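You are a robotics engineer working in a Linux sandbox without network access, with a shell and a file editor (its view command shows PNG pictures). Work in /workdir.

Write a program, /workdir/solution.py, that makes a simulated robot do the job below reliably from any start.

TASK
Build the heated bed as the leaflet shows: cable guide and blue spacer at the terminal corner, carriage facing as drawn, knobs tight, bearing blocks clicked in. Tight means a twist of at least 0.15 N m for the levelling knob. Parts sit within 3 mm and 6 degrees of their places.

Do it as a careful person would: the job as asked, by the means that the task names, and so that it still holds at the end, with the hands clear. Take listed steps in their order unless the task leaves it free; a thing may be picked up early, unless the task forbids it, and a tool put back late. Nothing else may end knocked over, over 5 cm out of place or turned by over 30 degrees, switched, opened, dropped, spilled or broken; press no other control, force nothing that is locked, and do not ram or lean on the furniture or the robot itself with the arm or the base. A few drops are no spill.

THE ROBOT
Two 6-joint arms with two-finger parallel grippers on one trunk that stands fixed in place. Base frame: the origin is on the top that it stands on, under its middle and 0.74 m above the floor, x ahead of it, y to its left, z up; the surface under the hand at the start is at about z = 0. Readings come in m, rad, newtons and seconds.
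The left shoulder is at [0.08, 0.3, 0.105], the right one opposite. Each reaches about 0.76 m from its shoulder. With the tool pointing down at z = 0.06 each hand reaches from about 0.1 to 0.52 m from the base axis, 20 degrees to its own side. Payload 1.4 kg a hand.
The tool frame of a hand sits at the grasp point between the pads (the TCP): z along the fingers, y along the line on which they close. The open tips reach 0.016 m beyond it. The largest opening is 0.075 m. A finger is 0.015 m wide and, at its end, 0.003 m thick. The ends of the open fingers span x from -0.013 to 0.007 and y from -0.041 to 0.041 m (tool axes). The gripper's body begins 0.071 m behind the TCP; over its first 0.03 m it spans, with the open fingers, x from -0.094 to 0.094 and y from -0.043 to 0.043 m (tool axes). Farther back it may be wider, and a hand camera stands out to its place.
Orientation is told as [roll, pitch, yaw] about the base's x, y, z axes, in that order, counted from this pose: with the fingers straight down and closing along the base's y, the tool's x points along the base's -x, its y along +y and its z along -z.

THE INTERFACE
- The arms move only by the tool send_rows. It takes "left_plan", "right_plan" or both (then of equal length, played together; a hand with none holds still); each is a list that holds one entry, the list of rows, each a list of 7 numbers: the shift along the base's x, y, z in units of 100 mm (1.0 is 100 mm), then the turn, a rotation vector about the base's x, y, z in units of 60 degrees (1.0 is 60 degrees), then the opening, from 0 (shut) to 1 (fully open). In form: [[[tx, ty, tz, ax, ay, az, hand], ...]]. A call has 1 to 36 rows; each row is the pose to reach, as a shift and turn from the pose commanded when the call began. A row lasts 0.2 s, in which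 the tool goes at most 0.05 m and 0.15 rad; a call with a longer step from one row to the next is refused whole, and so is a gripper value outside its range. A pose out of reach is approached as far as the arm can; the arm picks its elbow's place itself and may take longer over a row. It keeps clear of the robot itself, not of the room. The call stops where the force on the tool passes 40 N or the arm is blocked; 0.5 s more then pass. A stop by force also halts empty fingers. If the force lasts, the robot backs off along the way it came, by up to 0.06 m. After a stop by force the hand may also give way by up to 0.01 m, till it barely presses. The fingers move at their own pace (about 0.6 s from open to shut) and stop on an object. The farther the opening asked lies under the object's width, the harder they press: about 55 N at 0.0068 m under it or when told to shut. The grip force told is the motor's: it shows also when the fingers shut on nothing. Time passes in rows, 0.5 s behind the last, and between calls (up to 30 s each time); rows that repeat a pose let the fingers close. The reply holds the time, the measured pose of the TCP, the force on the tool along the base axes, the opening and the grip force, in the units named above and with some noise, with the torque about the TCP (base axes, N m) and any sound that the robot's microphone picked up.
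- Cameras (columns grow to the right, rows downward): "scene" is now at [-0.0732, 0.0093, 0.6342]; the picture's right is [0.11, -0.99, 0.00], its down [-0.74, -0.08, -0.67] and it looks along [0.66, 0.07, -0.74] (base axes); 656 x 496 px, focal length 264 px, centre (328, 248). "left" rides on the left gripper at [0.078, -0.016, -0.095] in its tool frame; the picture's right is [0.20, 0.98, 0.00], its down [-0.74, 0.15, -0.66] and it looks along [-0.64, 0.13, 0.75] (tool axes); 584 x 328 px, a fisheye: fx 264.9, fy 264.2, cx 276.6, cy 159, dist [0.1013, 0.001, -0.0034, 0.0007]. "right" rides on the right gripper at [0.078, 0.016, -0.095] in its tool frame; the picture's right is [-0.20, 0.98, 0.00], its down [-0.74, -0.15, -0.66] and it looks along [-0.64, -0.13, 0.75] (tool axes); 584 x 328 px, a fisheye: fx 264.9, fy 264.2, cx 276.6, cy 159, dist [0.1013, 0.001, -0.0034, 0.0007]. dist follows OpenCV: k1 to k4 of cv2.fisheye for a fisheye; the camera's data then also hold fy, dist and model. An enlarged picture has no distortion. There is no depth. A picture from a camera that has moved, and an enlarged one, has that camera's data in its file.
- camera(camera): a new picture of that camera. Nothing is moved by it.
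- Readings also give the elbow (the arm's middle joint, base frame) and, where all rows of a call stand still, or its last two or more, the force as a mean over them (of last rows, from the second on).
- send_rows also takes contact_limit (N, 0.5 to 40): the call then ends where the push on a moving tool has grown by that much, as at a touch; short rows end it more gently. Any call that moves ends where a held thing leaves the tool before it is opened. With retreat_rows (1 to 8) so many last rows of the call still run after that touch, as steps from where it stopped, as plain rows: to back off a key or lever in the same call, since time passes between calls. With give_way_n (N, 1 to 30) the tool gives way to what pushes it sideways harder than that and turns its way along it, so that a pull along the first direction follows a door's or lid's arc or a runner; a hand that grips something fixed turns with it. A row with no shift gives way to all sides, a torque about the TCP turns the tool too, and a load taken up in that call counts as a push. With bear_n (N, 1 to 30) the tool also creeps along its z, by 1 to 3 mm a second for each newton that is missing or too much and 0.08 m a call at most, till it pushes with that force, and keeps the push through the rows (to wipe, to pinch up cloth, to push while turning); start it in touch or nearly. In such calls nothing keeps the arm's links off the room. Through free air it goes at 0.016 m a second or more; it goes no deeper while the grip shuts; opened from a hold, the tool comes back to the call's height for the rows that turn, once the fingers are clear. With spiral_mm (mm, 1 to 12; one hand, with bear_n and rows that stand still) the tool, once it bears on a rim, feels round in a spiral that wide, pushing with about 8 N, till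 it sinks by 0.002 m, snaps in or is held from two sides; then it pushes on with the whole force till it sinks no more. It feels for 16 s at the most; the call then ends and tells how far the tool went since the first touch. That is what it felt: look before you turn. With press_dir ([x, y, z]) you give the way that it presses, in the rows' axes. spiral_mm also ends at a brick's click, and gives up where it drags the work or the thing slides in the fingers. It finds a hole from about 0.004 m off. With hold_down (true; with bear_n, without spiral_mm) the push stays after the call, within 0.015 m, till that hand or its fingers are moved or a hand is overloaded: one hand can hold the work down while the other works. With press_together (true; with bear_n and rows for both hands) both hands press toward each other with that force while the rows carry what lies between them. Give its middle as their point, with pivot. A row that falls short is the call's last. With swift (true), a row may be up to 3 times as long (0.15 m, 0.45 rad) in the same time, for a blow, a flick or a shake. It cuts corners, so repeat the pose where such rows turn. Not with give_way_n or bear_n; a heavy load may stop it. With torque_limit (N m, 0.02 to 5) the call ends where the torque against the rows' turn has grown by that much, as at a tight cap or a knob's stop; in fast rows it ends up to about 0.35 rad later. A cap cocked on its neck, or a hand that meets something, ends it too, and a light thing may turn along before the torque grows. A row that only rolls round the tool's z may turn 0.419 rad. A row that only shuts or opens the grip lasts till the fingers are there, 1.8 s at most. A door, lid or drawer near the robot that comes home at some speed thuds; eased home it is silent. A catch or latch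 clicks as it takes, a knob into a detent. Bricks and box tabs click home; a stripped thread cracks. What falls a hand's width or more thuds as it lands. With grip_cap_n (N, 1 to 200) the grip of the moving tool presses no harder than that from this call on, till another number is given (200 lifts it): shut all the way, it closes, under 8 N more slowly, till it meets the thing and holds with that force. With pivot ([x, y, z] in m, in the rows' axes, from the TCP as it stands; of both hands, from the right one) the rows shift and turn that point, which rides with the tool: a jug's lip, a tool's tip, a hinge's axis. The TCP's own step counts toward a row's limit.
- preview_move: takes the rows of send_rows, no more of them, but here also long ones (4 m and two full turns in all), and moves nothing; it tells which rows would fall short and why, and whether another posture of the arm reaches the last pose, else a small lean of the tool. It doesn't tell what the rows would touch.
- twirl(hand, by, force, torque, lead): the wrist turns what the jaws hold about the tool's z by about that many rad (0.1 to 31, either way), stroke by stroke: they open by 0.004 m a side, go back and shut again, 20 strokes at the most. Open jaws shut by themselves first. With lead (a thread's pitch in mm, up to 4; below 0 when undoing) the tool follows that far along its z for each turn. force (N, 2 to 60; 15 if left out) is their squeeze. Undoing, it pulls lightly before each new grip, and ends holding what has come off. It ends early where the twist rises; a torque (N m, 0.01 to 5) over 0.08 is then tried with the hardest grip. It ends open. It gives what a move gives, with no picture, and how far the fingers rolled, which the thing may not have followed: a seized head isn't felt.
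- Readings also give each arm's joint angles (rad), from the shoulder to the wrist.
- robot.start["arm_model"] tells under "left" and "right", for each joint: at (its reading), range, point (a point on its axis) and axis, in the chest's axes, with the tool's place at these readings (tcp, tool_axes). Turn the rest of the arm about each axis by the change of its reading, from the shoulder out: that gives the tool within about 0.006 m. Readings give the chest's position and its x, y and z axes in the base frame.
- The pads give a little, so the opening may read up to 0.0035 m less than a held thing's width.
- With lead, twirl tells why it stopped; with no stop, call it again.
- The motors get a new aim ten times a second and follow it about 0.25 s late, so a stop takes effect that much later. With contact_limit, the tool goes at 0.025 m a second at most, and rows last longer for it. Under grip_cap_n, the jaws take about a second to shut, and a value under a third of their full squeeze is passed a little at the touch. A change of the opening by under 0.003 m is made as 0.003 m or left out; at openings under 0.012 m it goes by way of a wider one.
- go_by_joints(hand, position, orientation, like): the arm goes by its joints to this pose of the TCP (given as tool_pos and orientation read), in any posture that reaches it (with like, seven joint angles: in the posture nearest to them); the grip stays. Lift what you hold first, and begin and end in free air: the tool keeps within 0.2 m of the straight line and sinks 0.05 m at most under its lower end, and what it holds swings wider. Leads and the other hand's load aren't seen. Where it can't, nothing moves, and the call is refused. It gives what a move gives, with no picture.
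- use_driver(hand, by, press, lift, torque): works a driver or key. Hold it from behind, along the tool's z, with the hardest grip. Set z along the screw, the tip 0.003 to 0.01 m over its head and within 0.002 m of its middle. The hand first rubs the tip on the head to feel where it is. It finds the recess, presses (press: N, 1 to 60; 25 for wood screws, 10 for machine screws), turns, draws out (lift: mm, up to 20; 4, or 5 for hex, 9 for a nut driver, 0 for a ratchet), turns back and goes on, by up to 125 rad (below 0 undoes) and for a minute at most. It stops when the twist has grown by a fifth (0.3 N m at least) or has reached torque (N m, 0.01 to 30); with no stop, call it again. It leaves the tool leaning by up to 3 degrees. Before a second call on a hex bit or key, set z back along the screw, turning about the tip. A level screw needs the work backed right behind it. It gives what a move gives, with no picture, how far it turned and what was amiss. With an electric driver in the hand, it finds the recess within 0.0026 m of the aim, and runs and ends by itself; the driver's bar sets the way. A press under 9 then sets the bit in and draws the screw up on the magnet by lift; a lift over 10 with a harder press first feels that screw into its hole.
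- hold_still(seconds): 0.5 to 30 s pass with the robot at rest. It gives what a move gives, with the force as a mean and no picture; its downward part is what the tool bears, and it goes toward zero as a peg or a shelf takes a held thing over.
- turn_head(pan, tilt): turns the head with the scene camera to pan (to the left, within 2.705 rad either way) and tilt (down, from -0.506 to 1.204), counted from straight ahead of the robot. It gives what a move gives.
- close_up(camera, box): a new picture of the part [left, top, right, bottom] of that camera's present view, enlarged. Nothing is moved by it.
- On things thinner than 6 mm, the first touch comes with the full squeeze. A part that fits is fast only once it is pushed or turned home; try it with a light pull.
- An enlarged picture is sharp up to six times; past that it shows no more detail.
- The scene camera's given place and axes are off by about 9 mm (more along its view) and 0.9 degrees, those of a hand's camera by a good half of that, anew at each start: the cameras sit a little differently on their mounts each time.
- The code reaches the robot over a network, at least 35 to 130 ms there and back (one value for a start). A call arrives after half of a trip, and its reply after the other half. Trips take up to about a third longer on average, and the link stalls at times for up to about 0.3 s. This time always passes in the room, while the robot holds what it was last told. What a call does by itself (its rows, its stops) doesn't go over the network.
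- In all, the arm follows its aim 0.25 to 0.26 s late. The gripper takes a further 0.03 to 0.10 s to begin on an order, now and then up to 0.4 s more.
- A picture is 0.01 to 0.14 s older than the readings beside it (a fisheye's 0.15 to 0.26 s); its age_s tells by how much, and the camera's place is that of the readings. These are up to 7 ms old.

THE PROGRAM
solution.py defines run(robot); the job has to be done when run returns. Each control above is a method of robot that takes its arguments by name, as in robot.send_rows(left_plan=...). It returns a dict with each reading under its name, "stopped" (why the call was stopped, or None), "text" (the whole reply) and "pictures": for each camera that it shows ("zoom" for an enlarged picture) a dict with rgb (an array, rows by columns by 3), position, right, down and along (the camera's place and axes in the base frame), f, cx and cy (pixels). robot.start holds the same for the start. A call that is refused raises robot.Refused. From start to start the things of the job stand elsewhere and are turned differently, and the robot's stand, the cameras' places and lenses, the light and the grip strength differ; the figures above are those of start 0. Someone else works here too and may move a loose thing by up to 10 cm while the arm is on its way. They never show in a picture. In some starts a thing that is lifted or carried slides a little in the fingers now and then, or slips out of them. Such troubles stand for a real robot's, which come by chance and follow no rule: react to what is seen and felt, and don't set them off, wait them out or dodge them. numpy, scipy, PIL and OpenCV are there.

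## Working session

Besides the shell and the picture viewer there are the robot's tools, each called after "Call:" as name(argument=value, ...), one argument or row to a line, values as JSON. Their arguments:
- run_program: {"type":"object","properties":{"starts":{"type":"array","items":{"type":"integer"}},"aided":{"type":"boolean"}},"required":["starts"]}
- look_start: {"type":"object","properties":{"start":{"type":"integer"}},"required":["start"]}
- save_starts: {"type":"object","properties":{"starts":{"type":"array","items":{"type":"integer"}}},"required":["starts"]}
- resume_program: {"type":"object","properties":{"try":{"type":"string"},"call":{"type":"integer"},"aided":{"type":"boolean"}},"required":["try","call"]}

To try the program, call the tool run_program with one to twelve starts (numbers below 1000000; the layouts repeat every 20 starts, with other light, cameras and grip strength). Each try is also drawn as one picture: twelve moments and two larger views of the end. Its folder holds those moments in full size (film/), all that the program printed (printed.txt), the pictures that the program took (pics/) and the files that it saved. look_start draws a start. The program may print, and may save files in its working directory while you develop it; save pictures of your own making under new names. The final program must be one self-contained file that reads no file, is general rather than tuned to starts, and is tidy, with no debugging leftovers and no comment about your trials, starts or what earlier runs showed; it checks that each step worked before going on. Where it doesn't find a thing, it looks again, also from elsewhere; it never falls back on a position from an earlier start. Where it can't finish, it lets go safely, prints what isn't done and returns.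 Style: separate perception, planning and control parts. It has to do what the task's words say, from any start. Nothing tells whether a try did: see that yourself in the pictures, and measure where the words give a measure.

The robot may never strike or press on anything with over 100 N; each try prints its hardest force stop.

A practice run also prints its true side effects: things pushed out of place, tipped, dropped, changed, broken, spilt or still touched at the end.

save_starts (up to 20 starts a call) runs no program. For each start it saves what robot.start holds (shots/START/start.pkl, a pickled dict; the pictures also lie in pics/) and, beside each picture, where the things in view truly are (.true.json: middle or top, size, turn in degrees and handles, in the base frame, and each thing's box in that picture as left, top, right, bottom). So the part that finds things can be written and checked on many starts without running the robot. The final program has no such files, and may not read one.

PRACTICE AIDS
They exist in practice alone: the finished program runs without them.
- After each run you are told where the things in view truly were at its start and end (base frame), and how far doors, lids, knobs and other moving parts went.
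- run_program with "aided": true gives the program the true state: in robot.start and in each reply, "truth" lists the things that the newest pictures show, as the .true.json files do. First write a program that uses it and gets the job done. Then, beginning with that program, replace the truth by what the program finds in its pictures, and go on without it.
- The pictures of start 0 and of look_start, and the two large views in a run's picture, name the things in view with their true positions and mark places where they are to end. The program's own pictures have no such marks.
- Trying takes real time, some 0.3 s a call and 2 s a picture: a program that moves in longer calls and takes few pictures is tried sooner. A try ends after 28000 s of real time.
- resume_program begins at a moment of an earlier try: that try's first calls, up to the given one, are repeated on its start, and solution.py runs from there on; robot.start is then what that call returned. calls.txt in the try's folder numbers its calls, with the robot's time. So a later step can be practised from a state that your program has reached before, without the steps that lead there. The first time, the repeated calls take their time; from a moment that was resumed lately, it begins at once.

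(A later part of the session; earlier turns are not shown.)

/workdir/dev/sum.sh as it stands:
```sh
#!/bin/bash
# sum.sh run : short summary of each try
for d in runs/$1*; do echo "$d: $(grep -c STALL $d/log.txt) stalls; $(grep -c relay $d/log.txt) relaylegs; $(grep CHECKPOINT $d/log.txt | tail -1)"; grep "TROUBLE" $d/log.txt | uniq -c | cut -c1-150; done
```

Call:
run_program(
  starts=[414,419,400,401,402,403,404,405,406,407,409,410],
)

```text
start 414: the program ran to its end; ended at 330 s after 342 calls; force stops 0; side effects: none; picture: runs/063_start414/film.png
truly, at the start (base frame, m): heated bed middle [0.333, 0.039, 0.017], turned -16.0 degrees; cable guide middle [0.312, -0.164, 0.009], turned 113.0 degrees; short spacer middle [0.131, -0.265, 0.007], turned -172.0 degrees; tall spacer middle [0.113, -0.088, 0.009], turned -93.0 degrees; tall spacer middle [0.415, -0.15, 0.009], turned -59.0 degrees; tall spacer middle [0.219, -0.284, 0.009], turned 22.0 degrees; bed carriage middle [0.269, 0.34, 0.014], turned 23.0 degrees; levelling knob middle [0.31, -0.349, 0.007], turned -16.0 degrees; levelling knob middle [0.513, -0.049, 0.007], turned -3.0 degrees; levelling knob middle [0.375, -0.262, 0.007], turned -95.0 degrees; levelling knob middle [0.462, -0.422, 0.007], turned 98.0 degrees; bearing block middle [0.617, -0.171, 0.013], turned -42.0 degrees; bearing block middle [0.574, -0.275, 0.013], turned 155.0 degrees; bearing block middle [0.525, -0.352, 0.013], turned -30.0 degrees; leaflet middle [0.648, 0.094, 0.133], turned -90.0 degrees
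truly, at the end (base frame, m): heated bed middle [0.333, 0.039, 0.017], turned -16.0 degrees; cable guide middle [0.278, 0.152, 0.013], turned -16.0 degrees; short spacer middle [0.131, -0.265, 0.007], turned -172.0 degrees; tall spacer middle [0.113, -0.088, 0.009], turned -93.0 degrees; tall spacer middle [0.415, -0.15, 0.009], turned -59.0 degrees; tall spacer middle [0.219, -0.284, 0.009], turned 22.0 degrees; bed carriage middle [0.269, 0.34, 0.014], turned 23.0 degrees; levelling knob middle [0.31, -0.349, 0.007], turned -16.0 degrees; levelling knob middle [0.513, -0.049, 0.007], turned -3.0 degrees; levelling knob middle [0.375, -0.262, 0.007], turned -95.0 degrees; levelling knob middle [0.462, -0.422, 0.007], turned 98.0 degrees; bearing block middle [0.617, -0.171, 0.013], turned -42.0 degrees; bearing block middle [0.574, -0.275, 0.013], turned 155.0 degrees; bearing block middle [0.525, -0.352, 0.013], turned -30.0 degrees; filament guide middle [0.285, -0.852, 0.045], turned -90.0 degrees
trouble: the right hand was stopped: the arm fell short
trouble: the right hand was stopped: the arm fell short
trouble: the right hand was stopped: the arm fell short
trouble: the right hand was stopped: the arm fell short
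trouble: the right hand was stopped: the arm fell short
trouble: the right hand was stopped: the arm fell short
trouble: the blue spacer has moved
trouble: the right hand was stopped: the arm fell short
trouble: the right hand was stopped: the arm fell short
trouble: the right hand was stopped: the arm fell short
trouble: the right hand was stopped: the arm fell short
trouble: the right hand was stopped: the arm fell short
undone ['blue spacer', 'orange spacer 1', 'orange spacer 2', 'orange spacer 3', 'carriage', 'knob 1', 'knob 2', 'knob 3', 'knob 4', 'bearing block 1', 'bearing block 2', 'bearing block 3']

start 419: the program ran to its end; ended at 1386 s after 1312 calls; force stops 0; side effects: none; picture: runs/063_start419/film.png
truly, at the start (base frame, m): heated bed middle [0.289, 0.024, 0.017], turned -7.0 degrees; cable guide middle [0.072, -0.052, 0.009], turned -114.0 degrees; short spacer middle [0.193, -0.424, 0.007], turned -162.0 degrees; tall spacer middle [0.167, -0.21, 0.009], turned 164.0 degrees; tall spacer middle [0.355, -0.146, 0.009], turned -88.0 degrees; tall spacer middle [0.209, -0.131, 0.009], turned -129.0 degrees; bed carriage middle [0.349, 0.334, 0.014], turned 40.0 degrees; levelling knob middle [0.23, -0.303, 0.007], turned 176.0 degrees; levelling knob middle [0.379, -0.204, 0.007], turned -90.0 degrees; levelling knob middle [0.274, -0.157, 0.007], turned -90.0 degrees; levelling knob middle [0.473, -0.338, 0.007], turned -77.0 degrees; bearing block middle [0.468, -0.147, 0.013], turned -56.0 degrees; bearing block middle [0.447, -0.271, 0.013], turned -120.0 degrees; bearing block middle [0.53, -0.297, 0.013], turned -26.0 degrees; leaflet middle [0.608, -0.031, 0.133], turned -88.0 degrees
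truly, at the end (base frame, m): heated bed middle [0.289, 0.019, 0.017], turned -10.0 degrees; bed carriage middle [0.288, 0.02, 0.036], turned -10.0 degrees; levelling knob middle [0.19, -0.049, 0.032], turned -164.0 degrees; levelling knob middle [0.387, 0.088, 0.032], turned -79.0 degrees; levelling knob middle [0.22, 0.118, 0.032], turned -62.0 degrees; levelling knob middle [0.357, -0.079, 0.032], turned -19.0 degrees; bearing block middle [0.324, 0.014, 0.039], turned -10.0 degrees; bearing block middle [0.257, 0.05, 0.039], turned -10.0 degrees; bearing block middle [0.249, 0.003, 0.039], turned -10.0 degrees; filament guide middle [0.235, -0.902, 0.045], turned -90.0 degrees
trouble: the knob 4 does not go on
undone []

start 400: the program ran to its end; ended at 1418 s after 1259 calls; force stops 0; side effects: none; picture: runs/063_start400/film.png
truly, at the start (base frame, m): heated bed middle [0.337, 0.079, 0.017], turned -98.0 degrees; cable guide middle [0.261, -0.076, 0.009], turned -102.0 degrees; short spacer middle [0.184, -0.162, 0.007], turned -26.0 degrees; tall spacer middle [0.236, -0.205, 0.009], turned 34.0 degrees; tall spacer middle [0.212, -0.121, 0.009], turned -67.0 degrees; tall spacer middle [0.301, -0.198, 0.009], turned 10.0 degrees; bed carriage middle [0.301, 0.373, 0.014], turned 91.0 degrees; levelling knob middle [0.306, -0.289, 0.007], turned -72.0 degrees; levelling knob middle [0.456, -0.113, 0.007], turned -100.0 degrees; levelling knob middle [0.389, -0.098, 0.007], turned -151.0 degrees; levelling knob middle [0.384, -0.204, 0.007], turned 29.0 degrees; bearing block middle [0.496, -0.182, 0.013], turned 165.0 degrees; bearing block middle [0.563, -0.173, 0.013], turned 79.0 degrees; bearing block middle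 [0.61, -0.293, 0.013], turned 43.0 degrees; leaflet middle [0.619, 0.09, 0.133], turned -90.0 degrees
truly, at the end (base frame, m): heated bed middle [0.339, 0.083, 0.017], turned -99.0 degrees; tall spacer middle [0.409, -0.015, 0.013], turned 36.0 degrees; bed carriage middle [0.34, 0.083, 0.036], turned -99.0 degrees; levelling knob middle [0.409, -0.015, 0.032], turned 5.0 degrees; levelling knob middle [0.437, 0.153, 0.032], turned -33.0 degrees; levelling knob middle [0.269, 0.181, 0.032], turned -167.0 degrees; levelling knob middle [0.242, 0.013, 0.032], turned 15.0 degrees; bearing block middle [0.322, 0.122, 0.039], turned -100.0 degrees; bearing block middle [0.37, 0.114, 0.039], turned 80.0 degrees; bearing block middle [0.334, 0.047, 0.039], turned 81.0 degrees; filament guide middle [0.235, -0.802, 0.045], turned -90.0 degrees; spool roller middle [0.235, -0.854, 0.02], turned 0.0 degrees; roller rest middle [0.235, -0.86, 0.011], turned -90.0 degrees; spool roller middle [0.235, -0.909, 0.02], turned 0.0 degrees; sample spool middle [0.39, -0.86, 0.075], turned -90.0 degrees
undone []

start 401: the program ran to its end; ended at 1316 s after 1193 calls; force stops 0; side effects: none; picture: runs/063_start401/film.png
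truly, at the start (base frame, m): heated bed middle [0.351, 0.042, 0.017], turned -91.0 degrees; cable guide middle [0.174, -0.06, 0.009], turned 131.0 degrees; short spacer middle [0.171, -0.299, 0.007], turned 139.0 degrees; tall spacer middle [0.239, -0.185, 0.009], turned 155.0 degrees; tall spacer middle [0.283, -0.135, 0.009], turned 61.0 degrees; tall spacer middle [0.287, -0.188, 0.009], turned -64.0 degrees; bed carriage middle [0.304, 0.348, 0.014], turned 169.0 degrees; levelling knob middle [0.341, -0.371, 0.007], turned -175.0 degrees; levelling knob middle [0.454, -0.109, 0.007], turned 75.0 degrees; levelling knob middle [0.339, -0.168, 0.007], turned 5.0 degrees; levelling knob middle [0.529, -0.302, 0.007], turned -161.0 degrees; bearing block middle [0.535, -0.092, 0.013], turned -96.0 degrees; bearing block middle [0.446, -0.276, 0.013], turned -70.0 degrees; bearing block middle [0.541, -0.213, 0.013], turned 153.0 degrees; leaflet middle [0.671, 0.056, 0.133], turned -89.0 degrees
truly, at the end (base frame, m): heated bed middle [0.352, 0.043, 0.017], turned -93.0 degrees; tall spacer middle [0.434, -0.046, 0.013], turned -68.0 degrees; bed carriage middle [0.353, 0.044, 0.036], turned -93.0 degrees; levelling knob middle [0.263, -0.037, 0.032], turned -144.0 degrees; levelling knob middle [0.272, 0.133, 0.032], turned 135.0 degrees; levelling knob middle [0.441, 0.124, 0.032], turned 35.0 degrees; levelling knob middle [0.433, -0.046, 0.032], turned 147.0 degrees; bearing block middle [0.351, 0.008, 0.039], turned -92.0 degrees; bearing block middle [0.379, 0.078, 0.039], turned 88.0 degrees; bearing block middle [0.331, 0.081, 0.039], turned -93.0 degrees; filament guide middle [0.285, -0.852, 0.045], turned -90.0 degrees; spool roller middle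 [0.285, -0.904, 0.02], turned 0.0 degrees; roller rest middle [0.285, -0.91, 0.011], turned -90.0 degrees
trouble: the bearing block is not seen in the fingers
undone []

start 402: the program ran to its end; ended at 1324 s after 1168 calls; force stops 0; side effects: none; picture: runs/063_start402/film.png
truly, at the start (base frame, m): heated bed middle [0.296, 0.192, 0.017], turned -99.0 degrees; cable guide middle [0.162, -0.014, 0.009], turned 137.0 degrees; short spacer middle [0.116, -0.11, 0.007], turned -58.0 degrees; tall spacer middle [0.205, -0.108, 0.009], turned 39.0 degrees; tall spacer middle [0.224, -0.069, 0.009], turned 105.0 degrees; tall spacer middle [0.17, -0.067, 0.009], turned 162.0 degrees; bed carriage middle [0.261, 0.529, 0.014], turned 138.0 degrees; levelling knob middle [0.296, -0.262, 0.007], turned -8.0 degrees; levelling knob middle [0.275, 0.02, 0.007], turned -179.0 degrees; levelling knob middle [0.376, -0.134, 0.007], turned -96.0 degrees; levelling knob middle [0.347, -0.072, 0.007], turned -102.0 degrees; bearing block middle [0.368, 0.01, 0.013], turned 39.0 degrees; bearing block middle [0.546, -0.092, 0.013], turned -94.0 degrees; bearing block middle [0.474, -0.121, 0.013], turned 95.0 degrees; leaflet middle [0.578, 0.179, 0.133], turned -86.0 degrees
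truly, at the end (base frame, m): heated bed middle [0.295, 0.192, 0.017], turned -101.0 degrees; tall spacer middle [0.362, 0.094, 0.013], turned 74.0 degrees; bed carriage middle [0.295, 0.193, 0.036], turned -101.0 degrees; levelling knob middle [0.363, 0.093, 0.032], turned 63.0 degrees; levelling knob middle [0.227, 0.291, 0.032], turned 148.0 degrees; levelling knob middle [0.196, 0.124, 0.032], turned -119.0 degrees; levelling knob middle [0.394, 0.26, 0.032], turned -86.0 degrees; bearing block middle [0.278, 0.233, 0.039], turned 79.0 degrees; bearing block middle [0.288, 0.157, 0.039], turned 79.0 degrees; bearing block middle [0.325, 0.224, 0.039], turned -101.0 degrees; filament guide middle [0.235, -0.752, 0.045], turned -90.0 degrees; spool roller middle [0.235, -0.804, 0.02], turned 0.0 degrees; roller rest middle [0.235, -0.81, 0.011], turned -90.0 degrees; spool roller middle [0.235, -0.859, 0.02], turned 0.0 degrees; sample spool middle [0.39, -0.81, 0.075], turned -90.0 degrees; spool chock middle [0.39, -0.81, 0.013], turned -90.0 degrees
undone []

start 403: the program ran to its end; ended at 1413 s after 1208 calls; force stops 0; side effects: none; picture: runs/063_start403/film.png
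truly, at the start (base frame, m): heated bed middle [0.28, 0.037, 0.017], turned -107.0 degrees; cable guide middle [0.238, -0.213, 0.009], turned 117.0 degrees; short spacer middle [0.243, -0.335, 0.007], turned -148.0 degrees; tall spacer middle [0.151, -0.205, 0.009], turned 132.0 degrees; tall spacer middle [0.333, -0.155, 0.009], turned -63.0 degrees; tall spacer middle [0.144, -0.162, 0.009], turned 30.0 degrees; bed carriage middle [0.267, 0.334, 0.014], turned 72.0 degrees; levelling knob middle [0.251, -0.452, 0.007], turned -79.0 degrees; levelling knob middle [0.326, -0.235, 0.007], turned 4.0 degrees; levelling knob middle [0.39, -0.24, 0.007], turned 38.0 degrees; levelling knob middle [0.312, -0.326, 0.007], turned -102.0 degrees; bearing block middle [0.462, -0.207, 0.013], turned -112.0 degrees; bearing block middle [0.486, -0.319, 0.013], turned -14.0 degrees; bearing block middle [0.555, -0.288, 0.013], turned 76.0 degrees; leaflet middle [0.591, 0.066, 0.133], turned -89.0 degrees
truly, at the end (base frame, m): heated bed middle [0.284, 0.038, 0.017], turned -109.0 degrees; bed carriage middle [0.284, 0.038, 0.036], turned -109.0 degrees; levelling knob middle [0.336, -0.071, 0.032], turned 27.0 degrees; levelling knob middle [0.232, 0.146, 0.032], turned 64.0 degrees; levelling knob middle [0.392, 0.09, 0.032], turned 15.0 degrees; levelling knob middle [0.176, -0.015, 0.032], turned -93.0 degrees; bearing block middle [0.319, 0.064, 0.039], turned -109.0 degrees; bearing block middle [0.274, 0.08, 0.039], turned 70.0 degrees; bearing block middle [0.272, 0.004, 0.039], turned 71.0 degrees; filament guide middle [0.235, -0.902, 0.045], turned -90.0 degrees
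undone []

start 404: the program ran to its end; ended at 1176 s after 1014 calls; force stops 0; side effects: none; picture: runs/063_start404/film.png
truly, at the start (base frame, m): heated bed middle [0.287, -0.074, 0.017], turned 76.0 degrees; cable guide middle [0.275, -0.271, 0.009], turned -108.0 degrees; short spacer middle [0.326, -0.543, 0.007], turned 58.0 degrees; tall spacer middle [0.247, -0.385, 0.009], turned 117.0 degrees; tall spacer middle [0.344, -0.308, 0.009], turned -70.0 degrees; tall spacer middle [0.365, -0.346, 0.009], turned -19.0 degrees; bed carriage middle [0.375, 0.284, 0.014], turned 47.0 degrees; levelling knob middle [0.312, -0.431, 0.007], turned 25.0 degrees; levelling knob middle [0.462, -0.251, 0.007], turned -115.0 degrees; levelling knob middle [0.427, -0.322, 0.007], turned 115.0 degrees; bearing block middle [0.475, -0.166, 0.013], turned 54.0 degrees; bearing block middle [0.537, -0.237, 0.013], turned -77.0 degrees; bearing block middle [0.494, -0.346, 0.013], turned -99.0 degrees; leaflet middle [0.654, 0.013, 0.133], turned -86.0 degrees
truly, at the end (base frame, m): heated bed middle [0.283, -0.076, 0.017], turned 74.0 degrees; cable guide middle [0.17, -0.131, 0.012], turned 74.0 degrees; bed carriage middle [0.283, -0.076, 0.036], turned 74.0 degrees; levelling knob middle [0.178, -0.134, 0.032], turned -20.0 degrees; levelling knob middle [0.226, 0.029, 0.032], turned -49.0 degrees; levelling knob middle [0.389, -0.019, 0.032], turned 95.0 degrees; levelling knob middle [0.341, -0.182, 0.032], turned -1.0 degrees; bearing block middle [0.293, -0.042, 0.039], turned 74.0 degrees; bearing block middle [0.296, -0.118, 0.039], turned -106.0 degrees; bearing block middle [0.25, -0.104, 0.039], turned -106.0 degrees
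undone []

start 405: the program ran to its end; ended at 1595 s after 1521 calls; force stops 1, the hardest at 45 N; side effects: none; picture: runs/063_start405/film.png
truly, at the start (base frame, m): heated bed middle [0.315, 0.146, 0.017], turned -17.0 degrees; cable guide middle [0.24, -0.089, 0.009], turned -10.0 degrees; short spacer middle [0.17, -0.185, 0.007], turned -30.0 degrees; tall spacer middle [0.224, -0.017, 0.009], turned -47.0 degrees; tall spacer middle [0.353, -0.018, 0.009], turned 55.0 degrees; tall spacer middle [0.335, -0.12, 0.009], turned 3.0 degrees; bed carriage middle [0.227, 0.484, 0.014], turned -99.0 degrees; levelling knob middle [0.366, -0.255, 0.007], turned 138.0 degrees; levelling knob middle [0.45, -0.056, 0.007], turned 132.0 degrees; levelling knob middle [0.418, -0.125, 0.007], turned -91.0 degrees; levelling knob middle [0.297, -0.178, 0.007], turned -117.0 degrees; bearing block middle [0.537, -0.07, 0.013], turned 84.0 degrees; bearing block middle [0.529, -0.188, 0.013], turned -159.0 degrees; bearing block middle [0.512, -0.135, 0.013], turned 137.0 degrees; leaflet middle [0.63, 0.197, 0.133], turned -81.0 degrees
truly, at the end (base frame, m): heated bed middle [0.304, 0.042, 0.017], turned -56.0 degrees; tall spacer middle [0.422, 0.019, 0.013], turned 43.0 degrees; bed carriage middle [0.304, 0.041, 0.036], turned -56.0 degrees; levelling knob middle [0.281, -0.076, 0.032], turned 151.0 degrees; levelling knob middle [0.328, 0.16, 0.032], turned 12.0 degrees; levelling knob middle [0.186, 0.065, 0.032], turned -154.0 degrees; levelling knob middle [0.422, 0.018, 0.032], turned 146.0 degrees; bearing block middle [0.324, 0.011, 0.039], turned 124.0 degrees; bearing block middle [0.264, 0.058, 0.039], turned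 -56.0 degrees; bearing block middle [0.304, 0.084, 0.039], turned 124.0 degrees; spool roller middle [0.285, -0.804, 0.02], turned 0.0 degrees; roller rest middle [0.285, -0.81, 0.011], turned -90.0 degrees; spool roller middle [0.285, -0.859, 0.02], turned 0.0 degrees; sample spool middle [0.44, -0.81, 0.075], turned -90.0 degrees; spool chock middle [0.44, -0.81, 0.013], turned -90.0 degrees
trouble: the knob 1 does not go on
trouble: the heated bed is not where it was
trouble: the heated bed is not where it was
trouble: the heated bed is not where it was
trouble: the bearing block 3 has not clicked in
undone []

start 406: the program ran to its end; ended at 1828 s after 1816 calls; force stops 0; side effects: none; picture: runs/063_start406/film.png
truly, at the start (base frame, m): heated bed middle [0.351, 0.022, 0.017], turned -6.0 degrees; cable guide middle [0.263, -0.214, 0.009], turned -114.0 degrees; short spacer middle [0.34, -0.367, 0.007], turned -54.0 degrees; tall spacer middle [0.053, -0.157, 0.009], turned -105.0 degrees; tall spacer middle [0.184, -0.093, 0.009], turned -92.0 degrees; tall spacer middle [0.345, -0.21, 0.009], turned -91.0 degrees; bed carriage middle [0.242, 0.346, 0.014], turned -98.0 degrees; levelling knob middle [0.386, -0.43, 0.007], turned -94.0 degrees; levelling knob middle [0.38, -0.146, 0.007], turned -79.0 degrees; levelling knob middle [0.271, -0.141, 0.007], turned -76.0 degrees; levelling knob middle [0.474, -0.3, 0.007], turned -66.0 degrees; bearing block middle [0.441, -0.165, 0.013], turned -110.0 degrees; bearing block middle [0.445, -0.217, 0.013], turned -22.0 degrees; bearing block middle [0.479, -0.367, 0.013], turned -74.0 degrees; leaflet middle [0.603, -0.003, 0.133], turned -92.0 degrees
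truly, at the end (base frame, m): heated bed middle [0.35, 0.019, 0.017], turned -7.0 degrees; bed carriage middle [0.35, 0.019, 0.036], turned -7.0 degrees; levelling knob middle [0.424, -0.076, 0.032], turned -129.0 degrees; levelling knob middle [0.444, 0.093, 0.032], turned -18.0 degrees; levelling knob middle [0.275, 0.113, 0.032], turned -93.0 degrees; levelling knob middle [0.255, -0.056, 0.032], turned -48.0 degrees; bearing block middle [0.386, 0.014, 0.039], turned -7.0 degrees; bearing block middle [0.317, 0.047, 0.039], turned -7.0 degrees; bearing block middle [0.312, -0.001, 0.039], turned -7.0 degrees; filament guide middle [0.235, -0.902, 0.045], turned -90.0 degrees
trouble: the blue spacer does not go on
trouble: the knob 1 does not go on
trouble: the knob 2 does not go on
undone []

start 407: the program ran to its end; ended at 1901 s after 1807 calls; force stops 0; side effects: none; picture: runs/063_start407/film.png
truly, at the start (base frame, m): heated bed middle [0.296, 0.052, 0.017], turned -88.0 degrees; cable guide middle [0.276, -0.111, 0.009], turned 55.0 degrees; tall spacer middle [0.247, -0.196, 0.009], turned -38.0 degrees; tall spacer middle [0.29, -0.176, 0.009], turned -109.0 degrees; tall spacer middle [0.166, -0.202, 0.009], turned -53.0 degrees; bed carriage middle [0.416, 0.381, 0.014], turned 128.0 degrees; levelling knob middle [0.235, -0.402, 0.007], turned 72.0 degrees; levelling knob middle [0.472, -0.077, 0.007], turned 36.0 degrees; levelling knob middle [0.45, -0.235, 0.007], turned 43.0 degrees; levelling knob middle [0.364, -0.279, 0.007], turned -25.0 degrees; bearing block middle [0.473, -0.158, 0.013], turned -30.0 degrees; bearing block middle [0.456, -0.301, 0.013], turned 76.0 degrees; bearing block middle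 [0.608, -0.283, 0.013], turned -4.0 degrees; leaflet middle [0.628, 0.014, 0.133], turned -88.0 degrees
truly, at the end (base frame, m): heated bed middle [0.295, 0.051, 0.017], turned -90.0 degrees; bed carriage middle [0.295, 0.051, 0.036], turned -90.0 degrees; levelling knob middle [0.21, -0.034, 0.032], turned 117.0 degrees; levelling knob middle [0.381, 0.136, 0.032], turned -85.0 degrees; levelling knob middle [0.38, -0.034, 0.032], turned -66.0 degrees; levelling knob middle [0.211, 0.136, 0.032], turned 60.0 degrees; bearing block middle [0.271, 0.087, 0.039], turned 89.0 degrees; bearing block middle [0.319, 0.087, 0.039], turned 90.0 degrees; bearing block middle [0.295, 0.015, 0.039], turned 89.0 degrees; filament guide middle [0.285, -0.852, 0.045], turned -90.0 degrees
trouble: the knob 1 does not go on
trouble: the knob 1 does not go on
undone []

start 409: the program ran to its end; ended at 1853 s after 1580 calls; force stops 0; side effects: none; picture: runs/063_start409/film.png
truly, at the start (base frame, m): heated bed middle [0.386, 0.05, 0.017], turned -80.0 degrees; cable guide middle [0.354, -0.176, 0.009], turned -21.0 degrees; short spacer middle [0.254, -0.258, 0.007], turned -115.0 degrees; tall spacer middle [0.184, -0.229, 0.009], turned -9.0 degrees; tall spacer middle [0.441, -0.118, 0.009], turned 100.0 degrees; tall spacer middle [0.329, -0.284, 0.009], turned 69.0 degrees; bed carriage middle [0.333, 0.353, 0.014], turned -91.0 degrees; levelling knob middle [0.318, -0.39, 0.007], turned -171.0 degrees; levelling knob middle [0.425, -0.171, 0.007], turned -34.0 degrees; levelling knob middle [0.404, -0.263, 0.007], turned 50.0 degrees; levelling knob middle [0.42, -0.334, 0.007], turned -173.0 degrees; bearing block middle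 [0.621, -0.143, 0.013], turned -174.0 degrees; bearing block middle [0.507, -0.236, 0.013], turned 171.0 degrees; bearing block middle [0.475, -0.409, 0.013], turned -65.0 degrees; leaflet middle [0.644, 0.11, 0.133], turned -95.0 degrees
truly, at the end (base frame, m): heated bed middle [0.39, 0.056, 0.017], turned -84.0 degrees; bed carriage middle [0.39, 0.057, 0.036], turned -84.0 degrees; levelling knob middle [0.315, -0.038, 0.032], turned -148.0 degrees; levelling knob middle [0.465, 0.15, 0.032], turned 42.0 degrees; levelling knob middle [0.296, 0.131, 0.032], turned 83.0 degrees; levelling knob middle [0.484, -0.019, 0.032], turned -169.0 degrees; bearing block middle [0.394, 0.021, 0.039], turned 97.0 degrees; bearing block middle [0.41, 0.096, 0.039], turned -84.0 degrees; bearing block middle [0.362, 0.09, 0.039], turned -83.0 degrees; filament guide middle [0.285, -0.852, 0.045], turned -90.0 degrees; spool roller middle [0.285, -0.904, 0.02], turned 0.0 degrees
undone []

start 410: the program ran to its end; ended at 1765 s after 1609 calls; force stops 0; side effects: none; picture: runs/063_start410/film.png
truly, at the start (base frame, m): heated bed middle [0.385, 0.072, 0.017], turned -80.0 degrees; cable guide middle [0.259, -0.091, 0.009], turned -74.0 degrees; short spacer middle [0.237, -0.237, 0.007], turned 178.0 degrees; tall spacer middle [0.277, -0.246, 0.009], turned -99.0 degrees; tall spacer middle [0.402, -0.087, 0.009], turned 15.0 degrees; tall spacer middle [0.349, -0.104, 0.009], turned -140.0 degrees; bed carriage middle [0.331, 0.381, 0.014], turned -64.0 degrees; levelling knob middle [0.216, -0.306, 0.007], turned -40.0 degrees; levelling knob middle [0.394, -0.168, 0.007], turned -8.0 degrees; levelling knob middle [0.465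, -0.196, 0.007], turned 25.0 degrees; levelling knob middle [0.36, -0.312, 0.007], turned -48.0 degrees; bearing block middle [0.471, -0.117, 0.013], turned 93.0 degrees; bearing block middle [0.638, -0.231, 0.013], turned 103.0 degrees; bearing block middle [0.507, -0.289, 0.013], turned 175.0 degrees; leaflet middle [0.669, 0.04, 0.133], turned -90.0 degrees
truly, at the end (base frame, m): heated bed middle [0.385, 0.074, 0.017], turned -82.0 degrees; tall spacer middle [0.482, 0.002, 0.013], turned -49.0 degrees; bed carriage middle [0.385, 0.074, 0.036], turned -82.0 degrees; levelling knob middle [0.314, -0.023, 0.032], turned -13.0 degrees; levelling knob middle [0.289, 0.145, 0.032], turned 29.0 degrees; levelling knob middle [0.457, 0.17, 0.032], turned 109.0 degrees; levelling knob middle [0.482, 0.002, 0.032], turned -102.0 degrees; bearing block middle [0.403, 0.114, 0.039], turned 99.0 degrees; bearing block middle [0.39, 0.039, 0.039], turned 99.0 degrees; bearing block middle [0.356, 0.107, 0.039], turned -81.0 degrees
trouble: the orange spacer is not seen in the fingers
undone []
```

```bash
cd /workdir && bash dev/sum.sh 063 && grep -n "^leg \|TROUBLE" runs/063_start414/log.txt | cut -c1-170 && grep -n -B3 "TROUBLE" runs/063_start414/log.txt | sed -n 1,30p | cut -c1-330
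```

```text
runs/063_start400: 3 stalls; 4 relaylegs; CHECKPOINT end calls 1257 time 1417.20 real 2162
runs/063_start401: 3 stalls; 2 relaylegs; CHECKPOINT end calls 1191 time 1315.00 real 2134
      1 TROUBLE install the bearing block is not seen in the fingers 
runs/063_start402: 3 stalls; 4 relaylegs; CHECKPOINT end calls 1166 time 1322.50 real 2011
runs/063_start403: 4 stalls; 3 relaylegs; CHECKPOINT end calls 1206 time 1411.90 real 2154
runs/063_start404: 1 stalls; 0 relaylegs; CHECKPOINT end calls 1012 time 1174.90 real 1739
runs/063_start405: 18 stalls; 0 relaylegs; CHECKPOINT end calls 1519 time 1594.30 real 2637
      1 TROUBLE install the knob 1 does not go on 
      3 TROUBLE install the heated bed is not where it was 
      1 TROUBLE install the bearing block 3 has not clicked in 
runs/063_start406: 30 stalls; 2 relaylegs; CHECKPOINT end calls 1814 time 1827.20 real 2936
      1 TROUBLE install the blue spacer does not go on 
      1 TROUBLE install the knob 1 does not go on 
      1 TROUBLE install the knob 2 does not go on 
runs/063_start407: 33 stalls; 3 relaylegs; CHECKPOINT end calls 1805 time 1900.20 real 3060
      2 TROUBLE install the knob 1 does not go on 
runs/063_start409: 8 stalls; 6 relaylegs; CHECKPOINT end calls 1578 time 1851.30 real 2704
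runs/063_start410: 12 stalls; 6 relaylegs; CHECKPOINT end calls 1607 time 1763.40 real 2797
      1 TROUBLE install the orange spacer is not seen in the fingers 
runs/063_start414: 3 stalls; 8 relaylegs; CHECKPOINT end calls 340 time 329.20 real 367
      6 TROUBLE install the right hand was stopped: the arm fell short 
      1 TROUBLE install the blue spacer has moved 
      5 TROUBLE install the right hand was stopped: the arm fell short 
runs/063_start419: 10 stalls; 1 relaylegs; CHECKPOINT end calls 1310 time 1385.00 real 2237
      1 TROUBLE install the knob 4 does not go on 
52:leg cable guide right -90 8.00 [324.9 -164.9 -0.0 | 120.0 0.0] relay [160.0 -16.5 0.0 | 180.0 0.0] 0.94 0.89
81:leg cable guide left 90 8.00 [159.1 -15.1 0.0 | -179.2 0.0]  [276.5 138.4 4.0 | -15.6 0.0] 0.89 -0.16
210:leg blue spacer right 0 -24.00 [138.5 -273.2 0.0 | 0.0 0.0] relay [210.0 -100.0 0.0 | -30.0 0.0] 0.03 -0.10
212:TROUBLE install the right hand was stopped: the arm fell short 
224:leg blue spacer right 0 -24.00 [136.3 -271.9 0.0 | 0.0 0.0] relay [210.0 -100.0 0.0 | -30.0 0.0] -2.10 -0.10
226:TROUBLE install the right hand was stopped: the arm fell short 
238:TROUBLE install the right hand was stopped: the arm fell short 
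244:TROUBLE install the right hand was stopped: the arm fell short 
250:TROUBLE install the right hand was stopped: the arm fell short 
270:leg blue spacer right 0 -24.00 [138.5 -273.2 0.0 | 0.0 0.0] relay [210.0 -100.0 0.0 | -30.0 0.0] -3.02 -0.10
272:TROUBLE install the right hand was stopped: the arm fell short 
287:leg blue spacer left 180 50.00 [135.8 -271.9 0.0 | 0.0 0.0] relay [210.0 -100.0 0.0 | 120.0 0.0] -3.55 -3.01
298:TROUBLE install the blue spacer has moved 
322:leg blue spacer right 0 -24.00 [138.5 -273.3 0.0 | 0.0 0.0] relay [210.0 -100.0 0.0 | -30.0 0.0] -4.02 -0.10
324:TROUBLE install the right hand was stopped: the arm fell short 
330:TROUBLE install the right hand was stopped: the arm fell short 
336:TROUBLE install the right hand was stopped: the arm fell short 
356:leg blue spacer right 0 -24.00 [138.5 -273.2 0.0 | 0.0 0.0] relay [210.0 -100.0 0.0 | -30.0 0.0] -5.02 -0.10
358:TROUBLE install the right hand was stopped: the arm fell short 
379:leg blue spacer right 0 -24.00 [138.4 -273.2 0.0 | 0.0 0.0] relay [210.0 -100.0 0.0 | -30.0 0.0] -6.03 -0.10
381:TROUBLE install the right hand was stopped: the arm fell short 
209-      preview [205.9 -96.6 12.7 | 105.0 172.0] every row is in reach
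210-leg blue spacer right 0 -24.00 [138.5 -273.2 0.0 | 0.0 0.0] relay [210.0 -100.0 0.0 | -30.0 0.0] 0.03 -0.10
211-   .183 t200.9 r n9 lag[0. 0. 0. 0. 0. 0.] at[ 147.6 -277.6   77.1] y-31.0 F[ 2.3 -1.7 -1. ] w30.4/0 Tz0.03   ["right hand out of reach, approached as far as the arm can: row 9 (row 9: the arm would meet the robot's body; short by 0.005 m and 0.017 rad)"]
212:TROUBLE install the right hand was stopped: the arm fell short 
--
223-      preview [205.9 -96.6 12.7 | 105.0 172.0] every row is in reach
224-leg blue spacer right 0 -24.00 [136.3 -271.9 0.0 | 0.0 0.0] relay [210.0 -100.0 0.0 | -30.0 0.0] -2.10 -0.10
225-   .194 t213.1 r n10 lag[0. 0. 0. 0. 0. 0.] at[ 148.2 -278.    75.3] y-17.8 F[-0.6 -2.   0.9] w30.4/0 Tz0.08   ["right hand out of reach, approached as far as the arm can: row 10 (row 10: the arm would meet the robot's body; short by 0.012 m and 0.052 rad)"]
226:TROUBLE install the right hand was stopped: the arm fell short 
--
235-      preview [135.6 -275.3 15.2 | 150.0 156.0] right hand would fall short: row 4, 5, 6, 7 (row 4: the arm would meet the robot's body; short by 0.014 m and 0.017 rad; another posture of the arm re
236-      preview [136.0 -274.4 15.2 | 165.0 156.0] right hand would fall short: row 4 (row 4: the arm would meet the robot's body; short by 0.008 m and 0.017 rad; another posture of the arm reaches the
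237-   .204 t218.9 r n10 lag[0. 0. 0. 0. 0. 0.] at[ 145.  -277.7   76.8] y-17.8 F[-1.  -0.8 -1.7] w36.6/0 Tz0.05   ["right hand out of reach, approached as far as the arm can: row 1 (row 1: the arm would meet the robot's body; short by 0.019 m and 0.0 rad)"]
238:TROUBLE install the right hand was stopped: the arm fell short 
--
241-   .206 t220.6 r n1 lag[ 0.2  0.   0.3 -0.4 -0.1 -0. ] at[ 145.  -277.7   76.8] y-17.9 F[ 1.3  0.5 -1. ] w42.5/0 Tz0.09   
242-  parts d067 [('or', '[116.3 -98.1 0.0 | 0.0 0.0]'), ('or', '[224.0 -289.2 0.0 | 0.0 0.0]'), ('bl', '[136.5 -272.1 0.0 | 0.0 0.0]')]
243-   .208 t222.4 r n10 lag[0. 0. 0. 0. 0. 0.] at[ 144.9 -277.6   76.8] y-17.9 F[ 1.2  1.8 -0.8] w42.5/0 Tz-0.01   ["right hand out of reach, approached as far as the arm can: row 1 (row 1: the arm would meet the robot's body; short by 0.02 m and 0.0 rad)"]
244:TROUBLE install the right hand was stopped: the arm fell short 
--
247-   .210 t224.1 r n1 lag[-0.1  0.   0.3 -0.4 -0.   0.1] at[ 144.8 -277.6   76.8] y-17.9 F[-0.6 -0.5 -0.4] w48.5/0 Tz0.02   
248-  parts d068 [('or', '[116.3 -98.1 0.0 | 0.0 0.0]'), ('or', '[223.8 -289.3 0.0 | 0.0 0.0]'), ('bl', '[136.3 -272.1 0.0 | 0.0 0.0]')]
249-   .212 t226.0 r n10 lag[0. 0. 0. 0. 0. 0.] at[ 144.9 -277.4   77. ] y-17.9 F[-0.4 -0.3 -1.6] w48.5/0 Tz0.05   ["right hand out of reach, approached as far as the arm can: row 1 (row 1: the arm would meet the robot's body; short by 0.022 m and 0.0 rad)"]
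250:TROUBLE install the right hand was stopped: the arm fell short 
--
269-      preview [205.9 -96.6 12.7 | 105.0 172.0] every row is in reach
270-leg blue spacer right 0 -24.00 [138.5 -273.2 0.0 | 0.0 0.0] relay [210.0 -100.0 0.0 | -30.0 0.0] -3.02 -0.10
271-   .233 t241.0 r n10 lag[0. 0. 0. 0. 0. 0.] at[ 152.  -281.2   78.3] y-17.8 F[ 0.1 -1.   0.5] w29.9/0 Tz0.03   ["right hand out of reach, approached as far as the arm can: row 10 (row 10: the arm would meet the robot's body; short by 0.012 m and 0.052 rad)"]
272:TROUBLE install the right hand was stopped: the arm fell short 
--
```

```bash
cd /workdir && grep -n "^leg \|TROUBLE\|^sweep\|^bed\|CHECKPOINT [kb]" runs/063_start405/log.txt | cut -c1-150 | sed -n 8,60p; grep -n "fit heated bed" runs/063_start405/log.txt | awk '{print $1, $(NF-11), $(NF-10), $(NF-7)}' | awk 'NR%12==0' | tr '\n' ';' | cut -c1-2500
```

```text
477:leg carriage left -90 8.00 [228.0 488.0 0.0 | 80.0 0.0]  [314.6 149.6 22.0 | -16.8 0.0] 0.75 0.70
483:leg carriage left 90 8.00 [228.9 488.0 0.0 | -99.5 0.0]  [314.6 149.6 22.0 | -16.8 0.0] 0.75 0.51
531:leg knob 1 left 0 22.00 [446.7 -57.2 0.0 | 0.0 0.0]  [258.1 253.0 25.0 | -76.9 0.0] 0.24 0.45
706:TROUBLE install the knob 1 does not go on 
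725:leg knob 1 left 0 15.00 [437.3 -26.3 0.0 | 0.0 0.0]  [250.9 253.5 25.0 | -46.0 0.0] 0.36 0.58
775:sweep left 31 8.00 3.89
880:CHECKPOINT knob 1 calls 731 time 675.20 real 893
881:leg knob 2 left 0 28.00 [295.8 -177.2 0.0 | 0.0 0.0]  [416.1 209.1 25.0 | 13.5 0.0] 0.43 0.42
991:TROUBLE install the heated bed is not where it was 
1018:leg knob 2 left 0 28.00 [316.3 -159.0 0.0 | 0.0 0.0]  [410.1 214.9 25.0 | 45.5 0.0] 0.52 0.30
1038:TROUBLE install the heated bed is not where it was 
1056:leg knob 2 left 0 -12.00 [314.0 -154.9 0.0 | 0.0 0.0]  [410.1 214.9 25.0 | 45.5 0.0] -0.56 0.17
1100:TROUBLE install the heated bed is not where it was 
1113:bed d365 [297.8 44.8 0.1 | -55.0 0.1] 0.96
1119:leg knob 2 left 0 15.00 [262.9 -101.5 -0.0 | 0.0 0.0]  [416.2 24.0 25.0 | -25.0 0.0] 0.56 0.82
1169:sweep left 29 8.00 3.52
1285:CHECKPOINT knob 2 calls 1052 time 1037.10 real 1579
1289:leg knob 4 right 0 8.00 [417.3 -124.7 -0.0 | 0.0 0.0]  [183.8 65.5 25.0 | 4.1 0.0] 0.94 0.72
1342:sweep left 30 8.00 3.76
1457:CHECKPOINT knob 4 calls 1186 time 1222.30 real 1949
1458:leg knob 3 right 0 8.00 [364.2 -264.4 0.0 | 15.0 0.0]  [278.4 -74.2 25.0 | 63.6 0.0] 0.92 0.89
1509:sweep right 30 8.00 3.74
1617:CHECKPOINT knob 3 calls 1307 time 1393.10 real 2299
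1618:leg bearing block 1 right 90 22.00 [518.1 -127.4 0.0 | 90.0 0.0]  [303.3 85.6 25.0 | -56.5 0.0] 0.58 -0.15
1628:leg bearing block 1 right 90 22.00 [511.3 -134.5 -0.0 | 136.6 0.0]  [303.3 85.6 25.0 | -56.5 0.0] 0.60 -0.15
1691:CHECKPOINT bearing block 1 calls 1365 time 1447.30 real 2397
1692:leg bearing block 2 right 0 15.00 [529.8 -187.6 -0.0 | 15.0 0.0]  [263.8 60.9 25.0 | 123.6 0.0] 0.46 -0.10
1748:CHECKPOINT bearing block 2 calls 1407 time 1487.60 real 2467
1749:leg bearing block 3 right 90 28.00 [538.3 -66.9 0.0 | 90.0 0.0]  [323.4 13.2 25.0 | -56.5 0.0] 0.11 -0.28
1827:TROUBLE install the bearing block 3 has not clicked in 
1871:CHECKPOINT bearing block 3 calls 1503 time 1575.80 real 2612
45: [314.5 147.0 -17.0;134: -> [314.1 |;205: -> [314.3 |;281: -> [314.7 |;366: -> [313.9 |;448: [314.5 147.6 -17.0;525: -> [314.7 |;637: [309.8 149.5 -15.6;762: -> [309.2 |;949: -> [306.5 |;1163: -> [297.5 |;1451: [302.4 43.7 -56.3;1650: -> [303.7 |;1774: -> [304.0 |;1874: -> [302.4 |;
```

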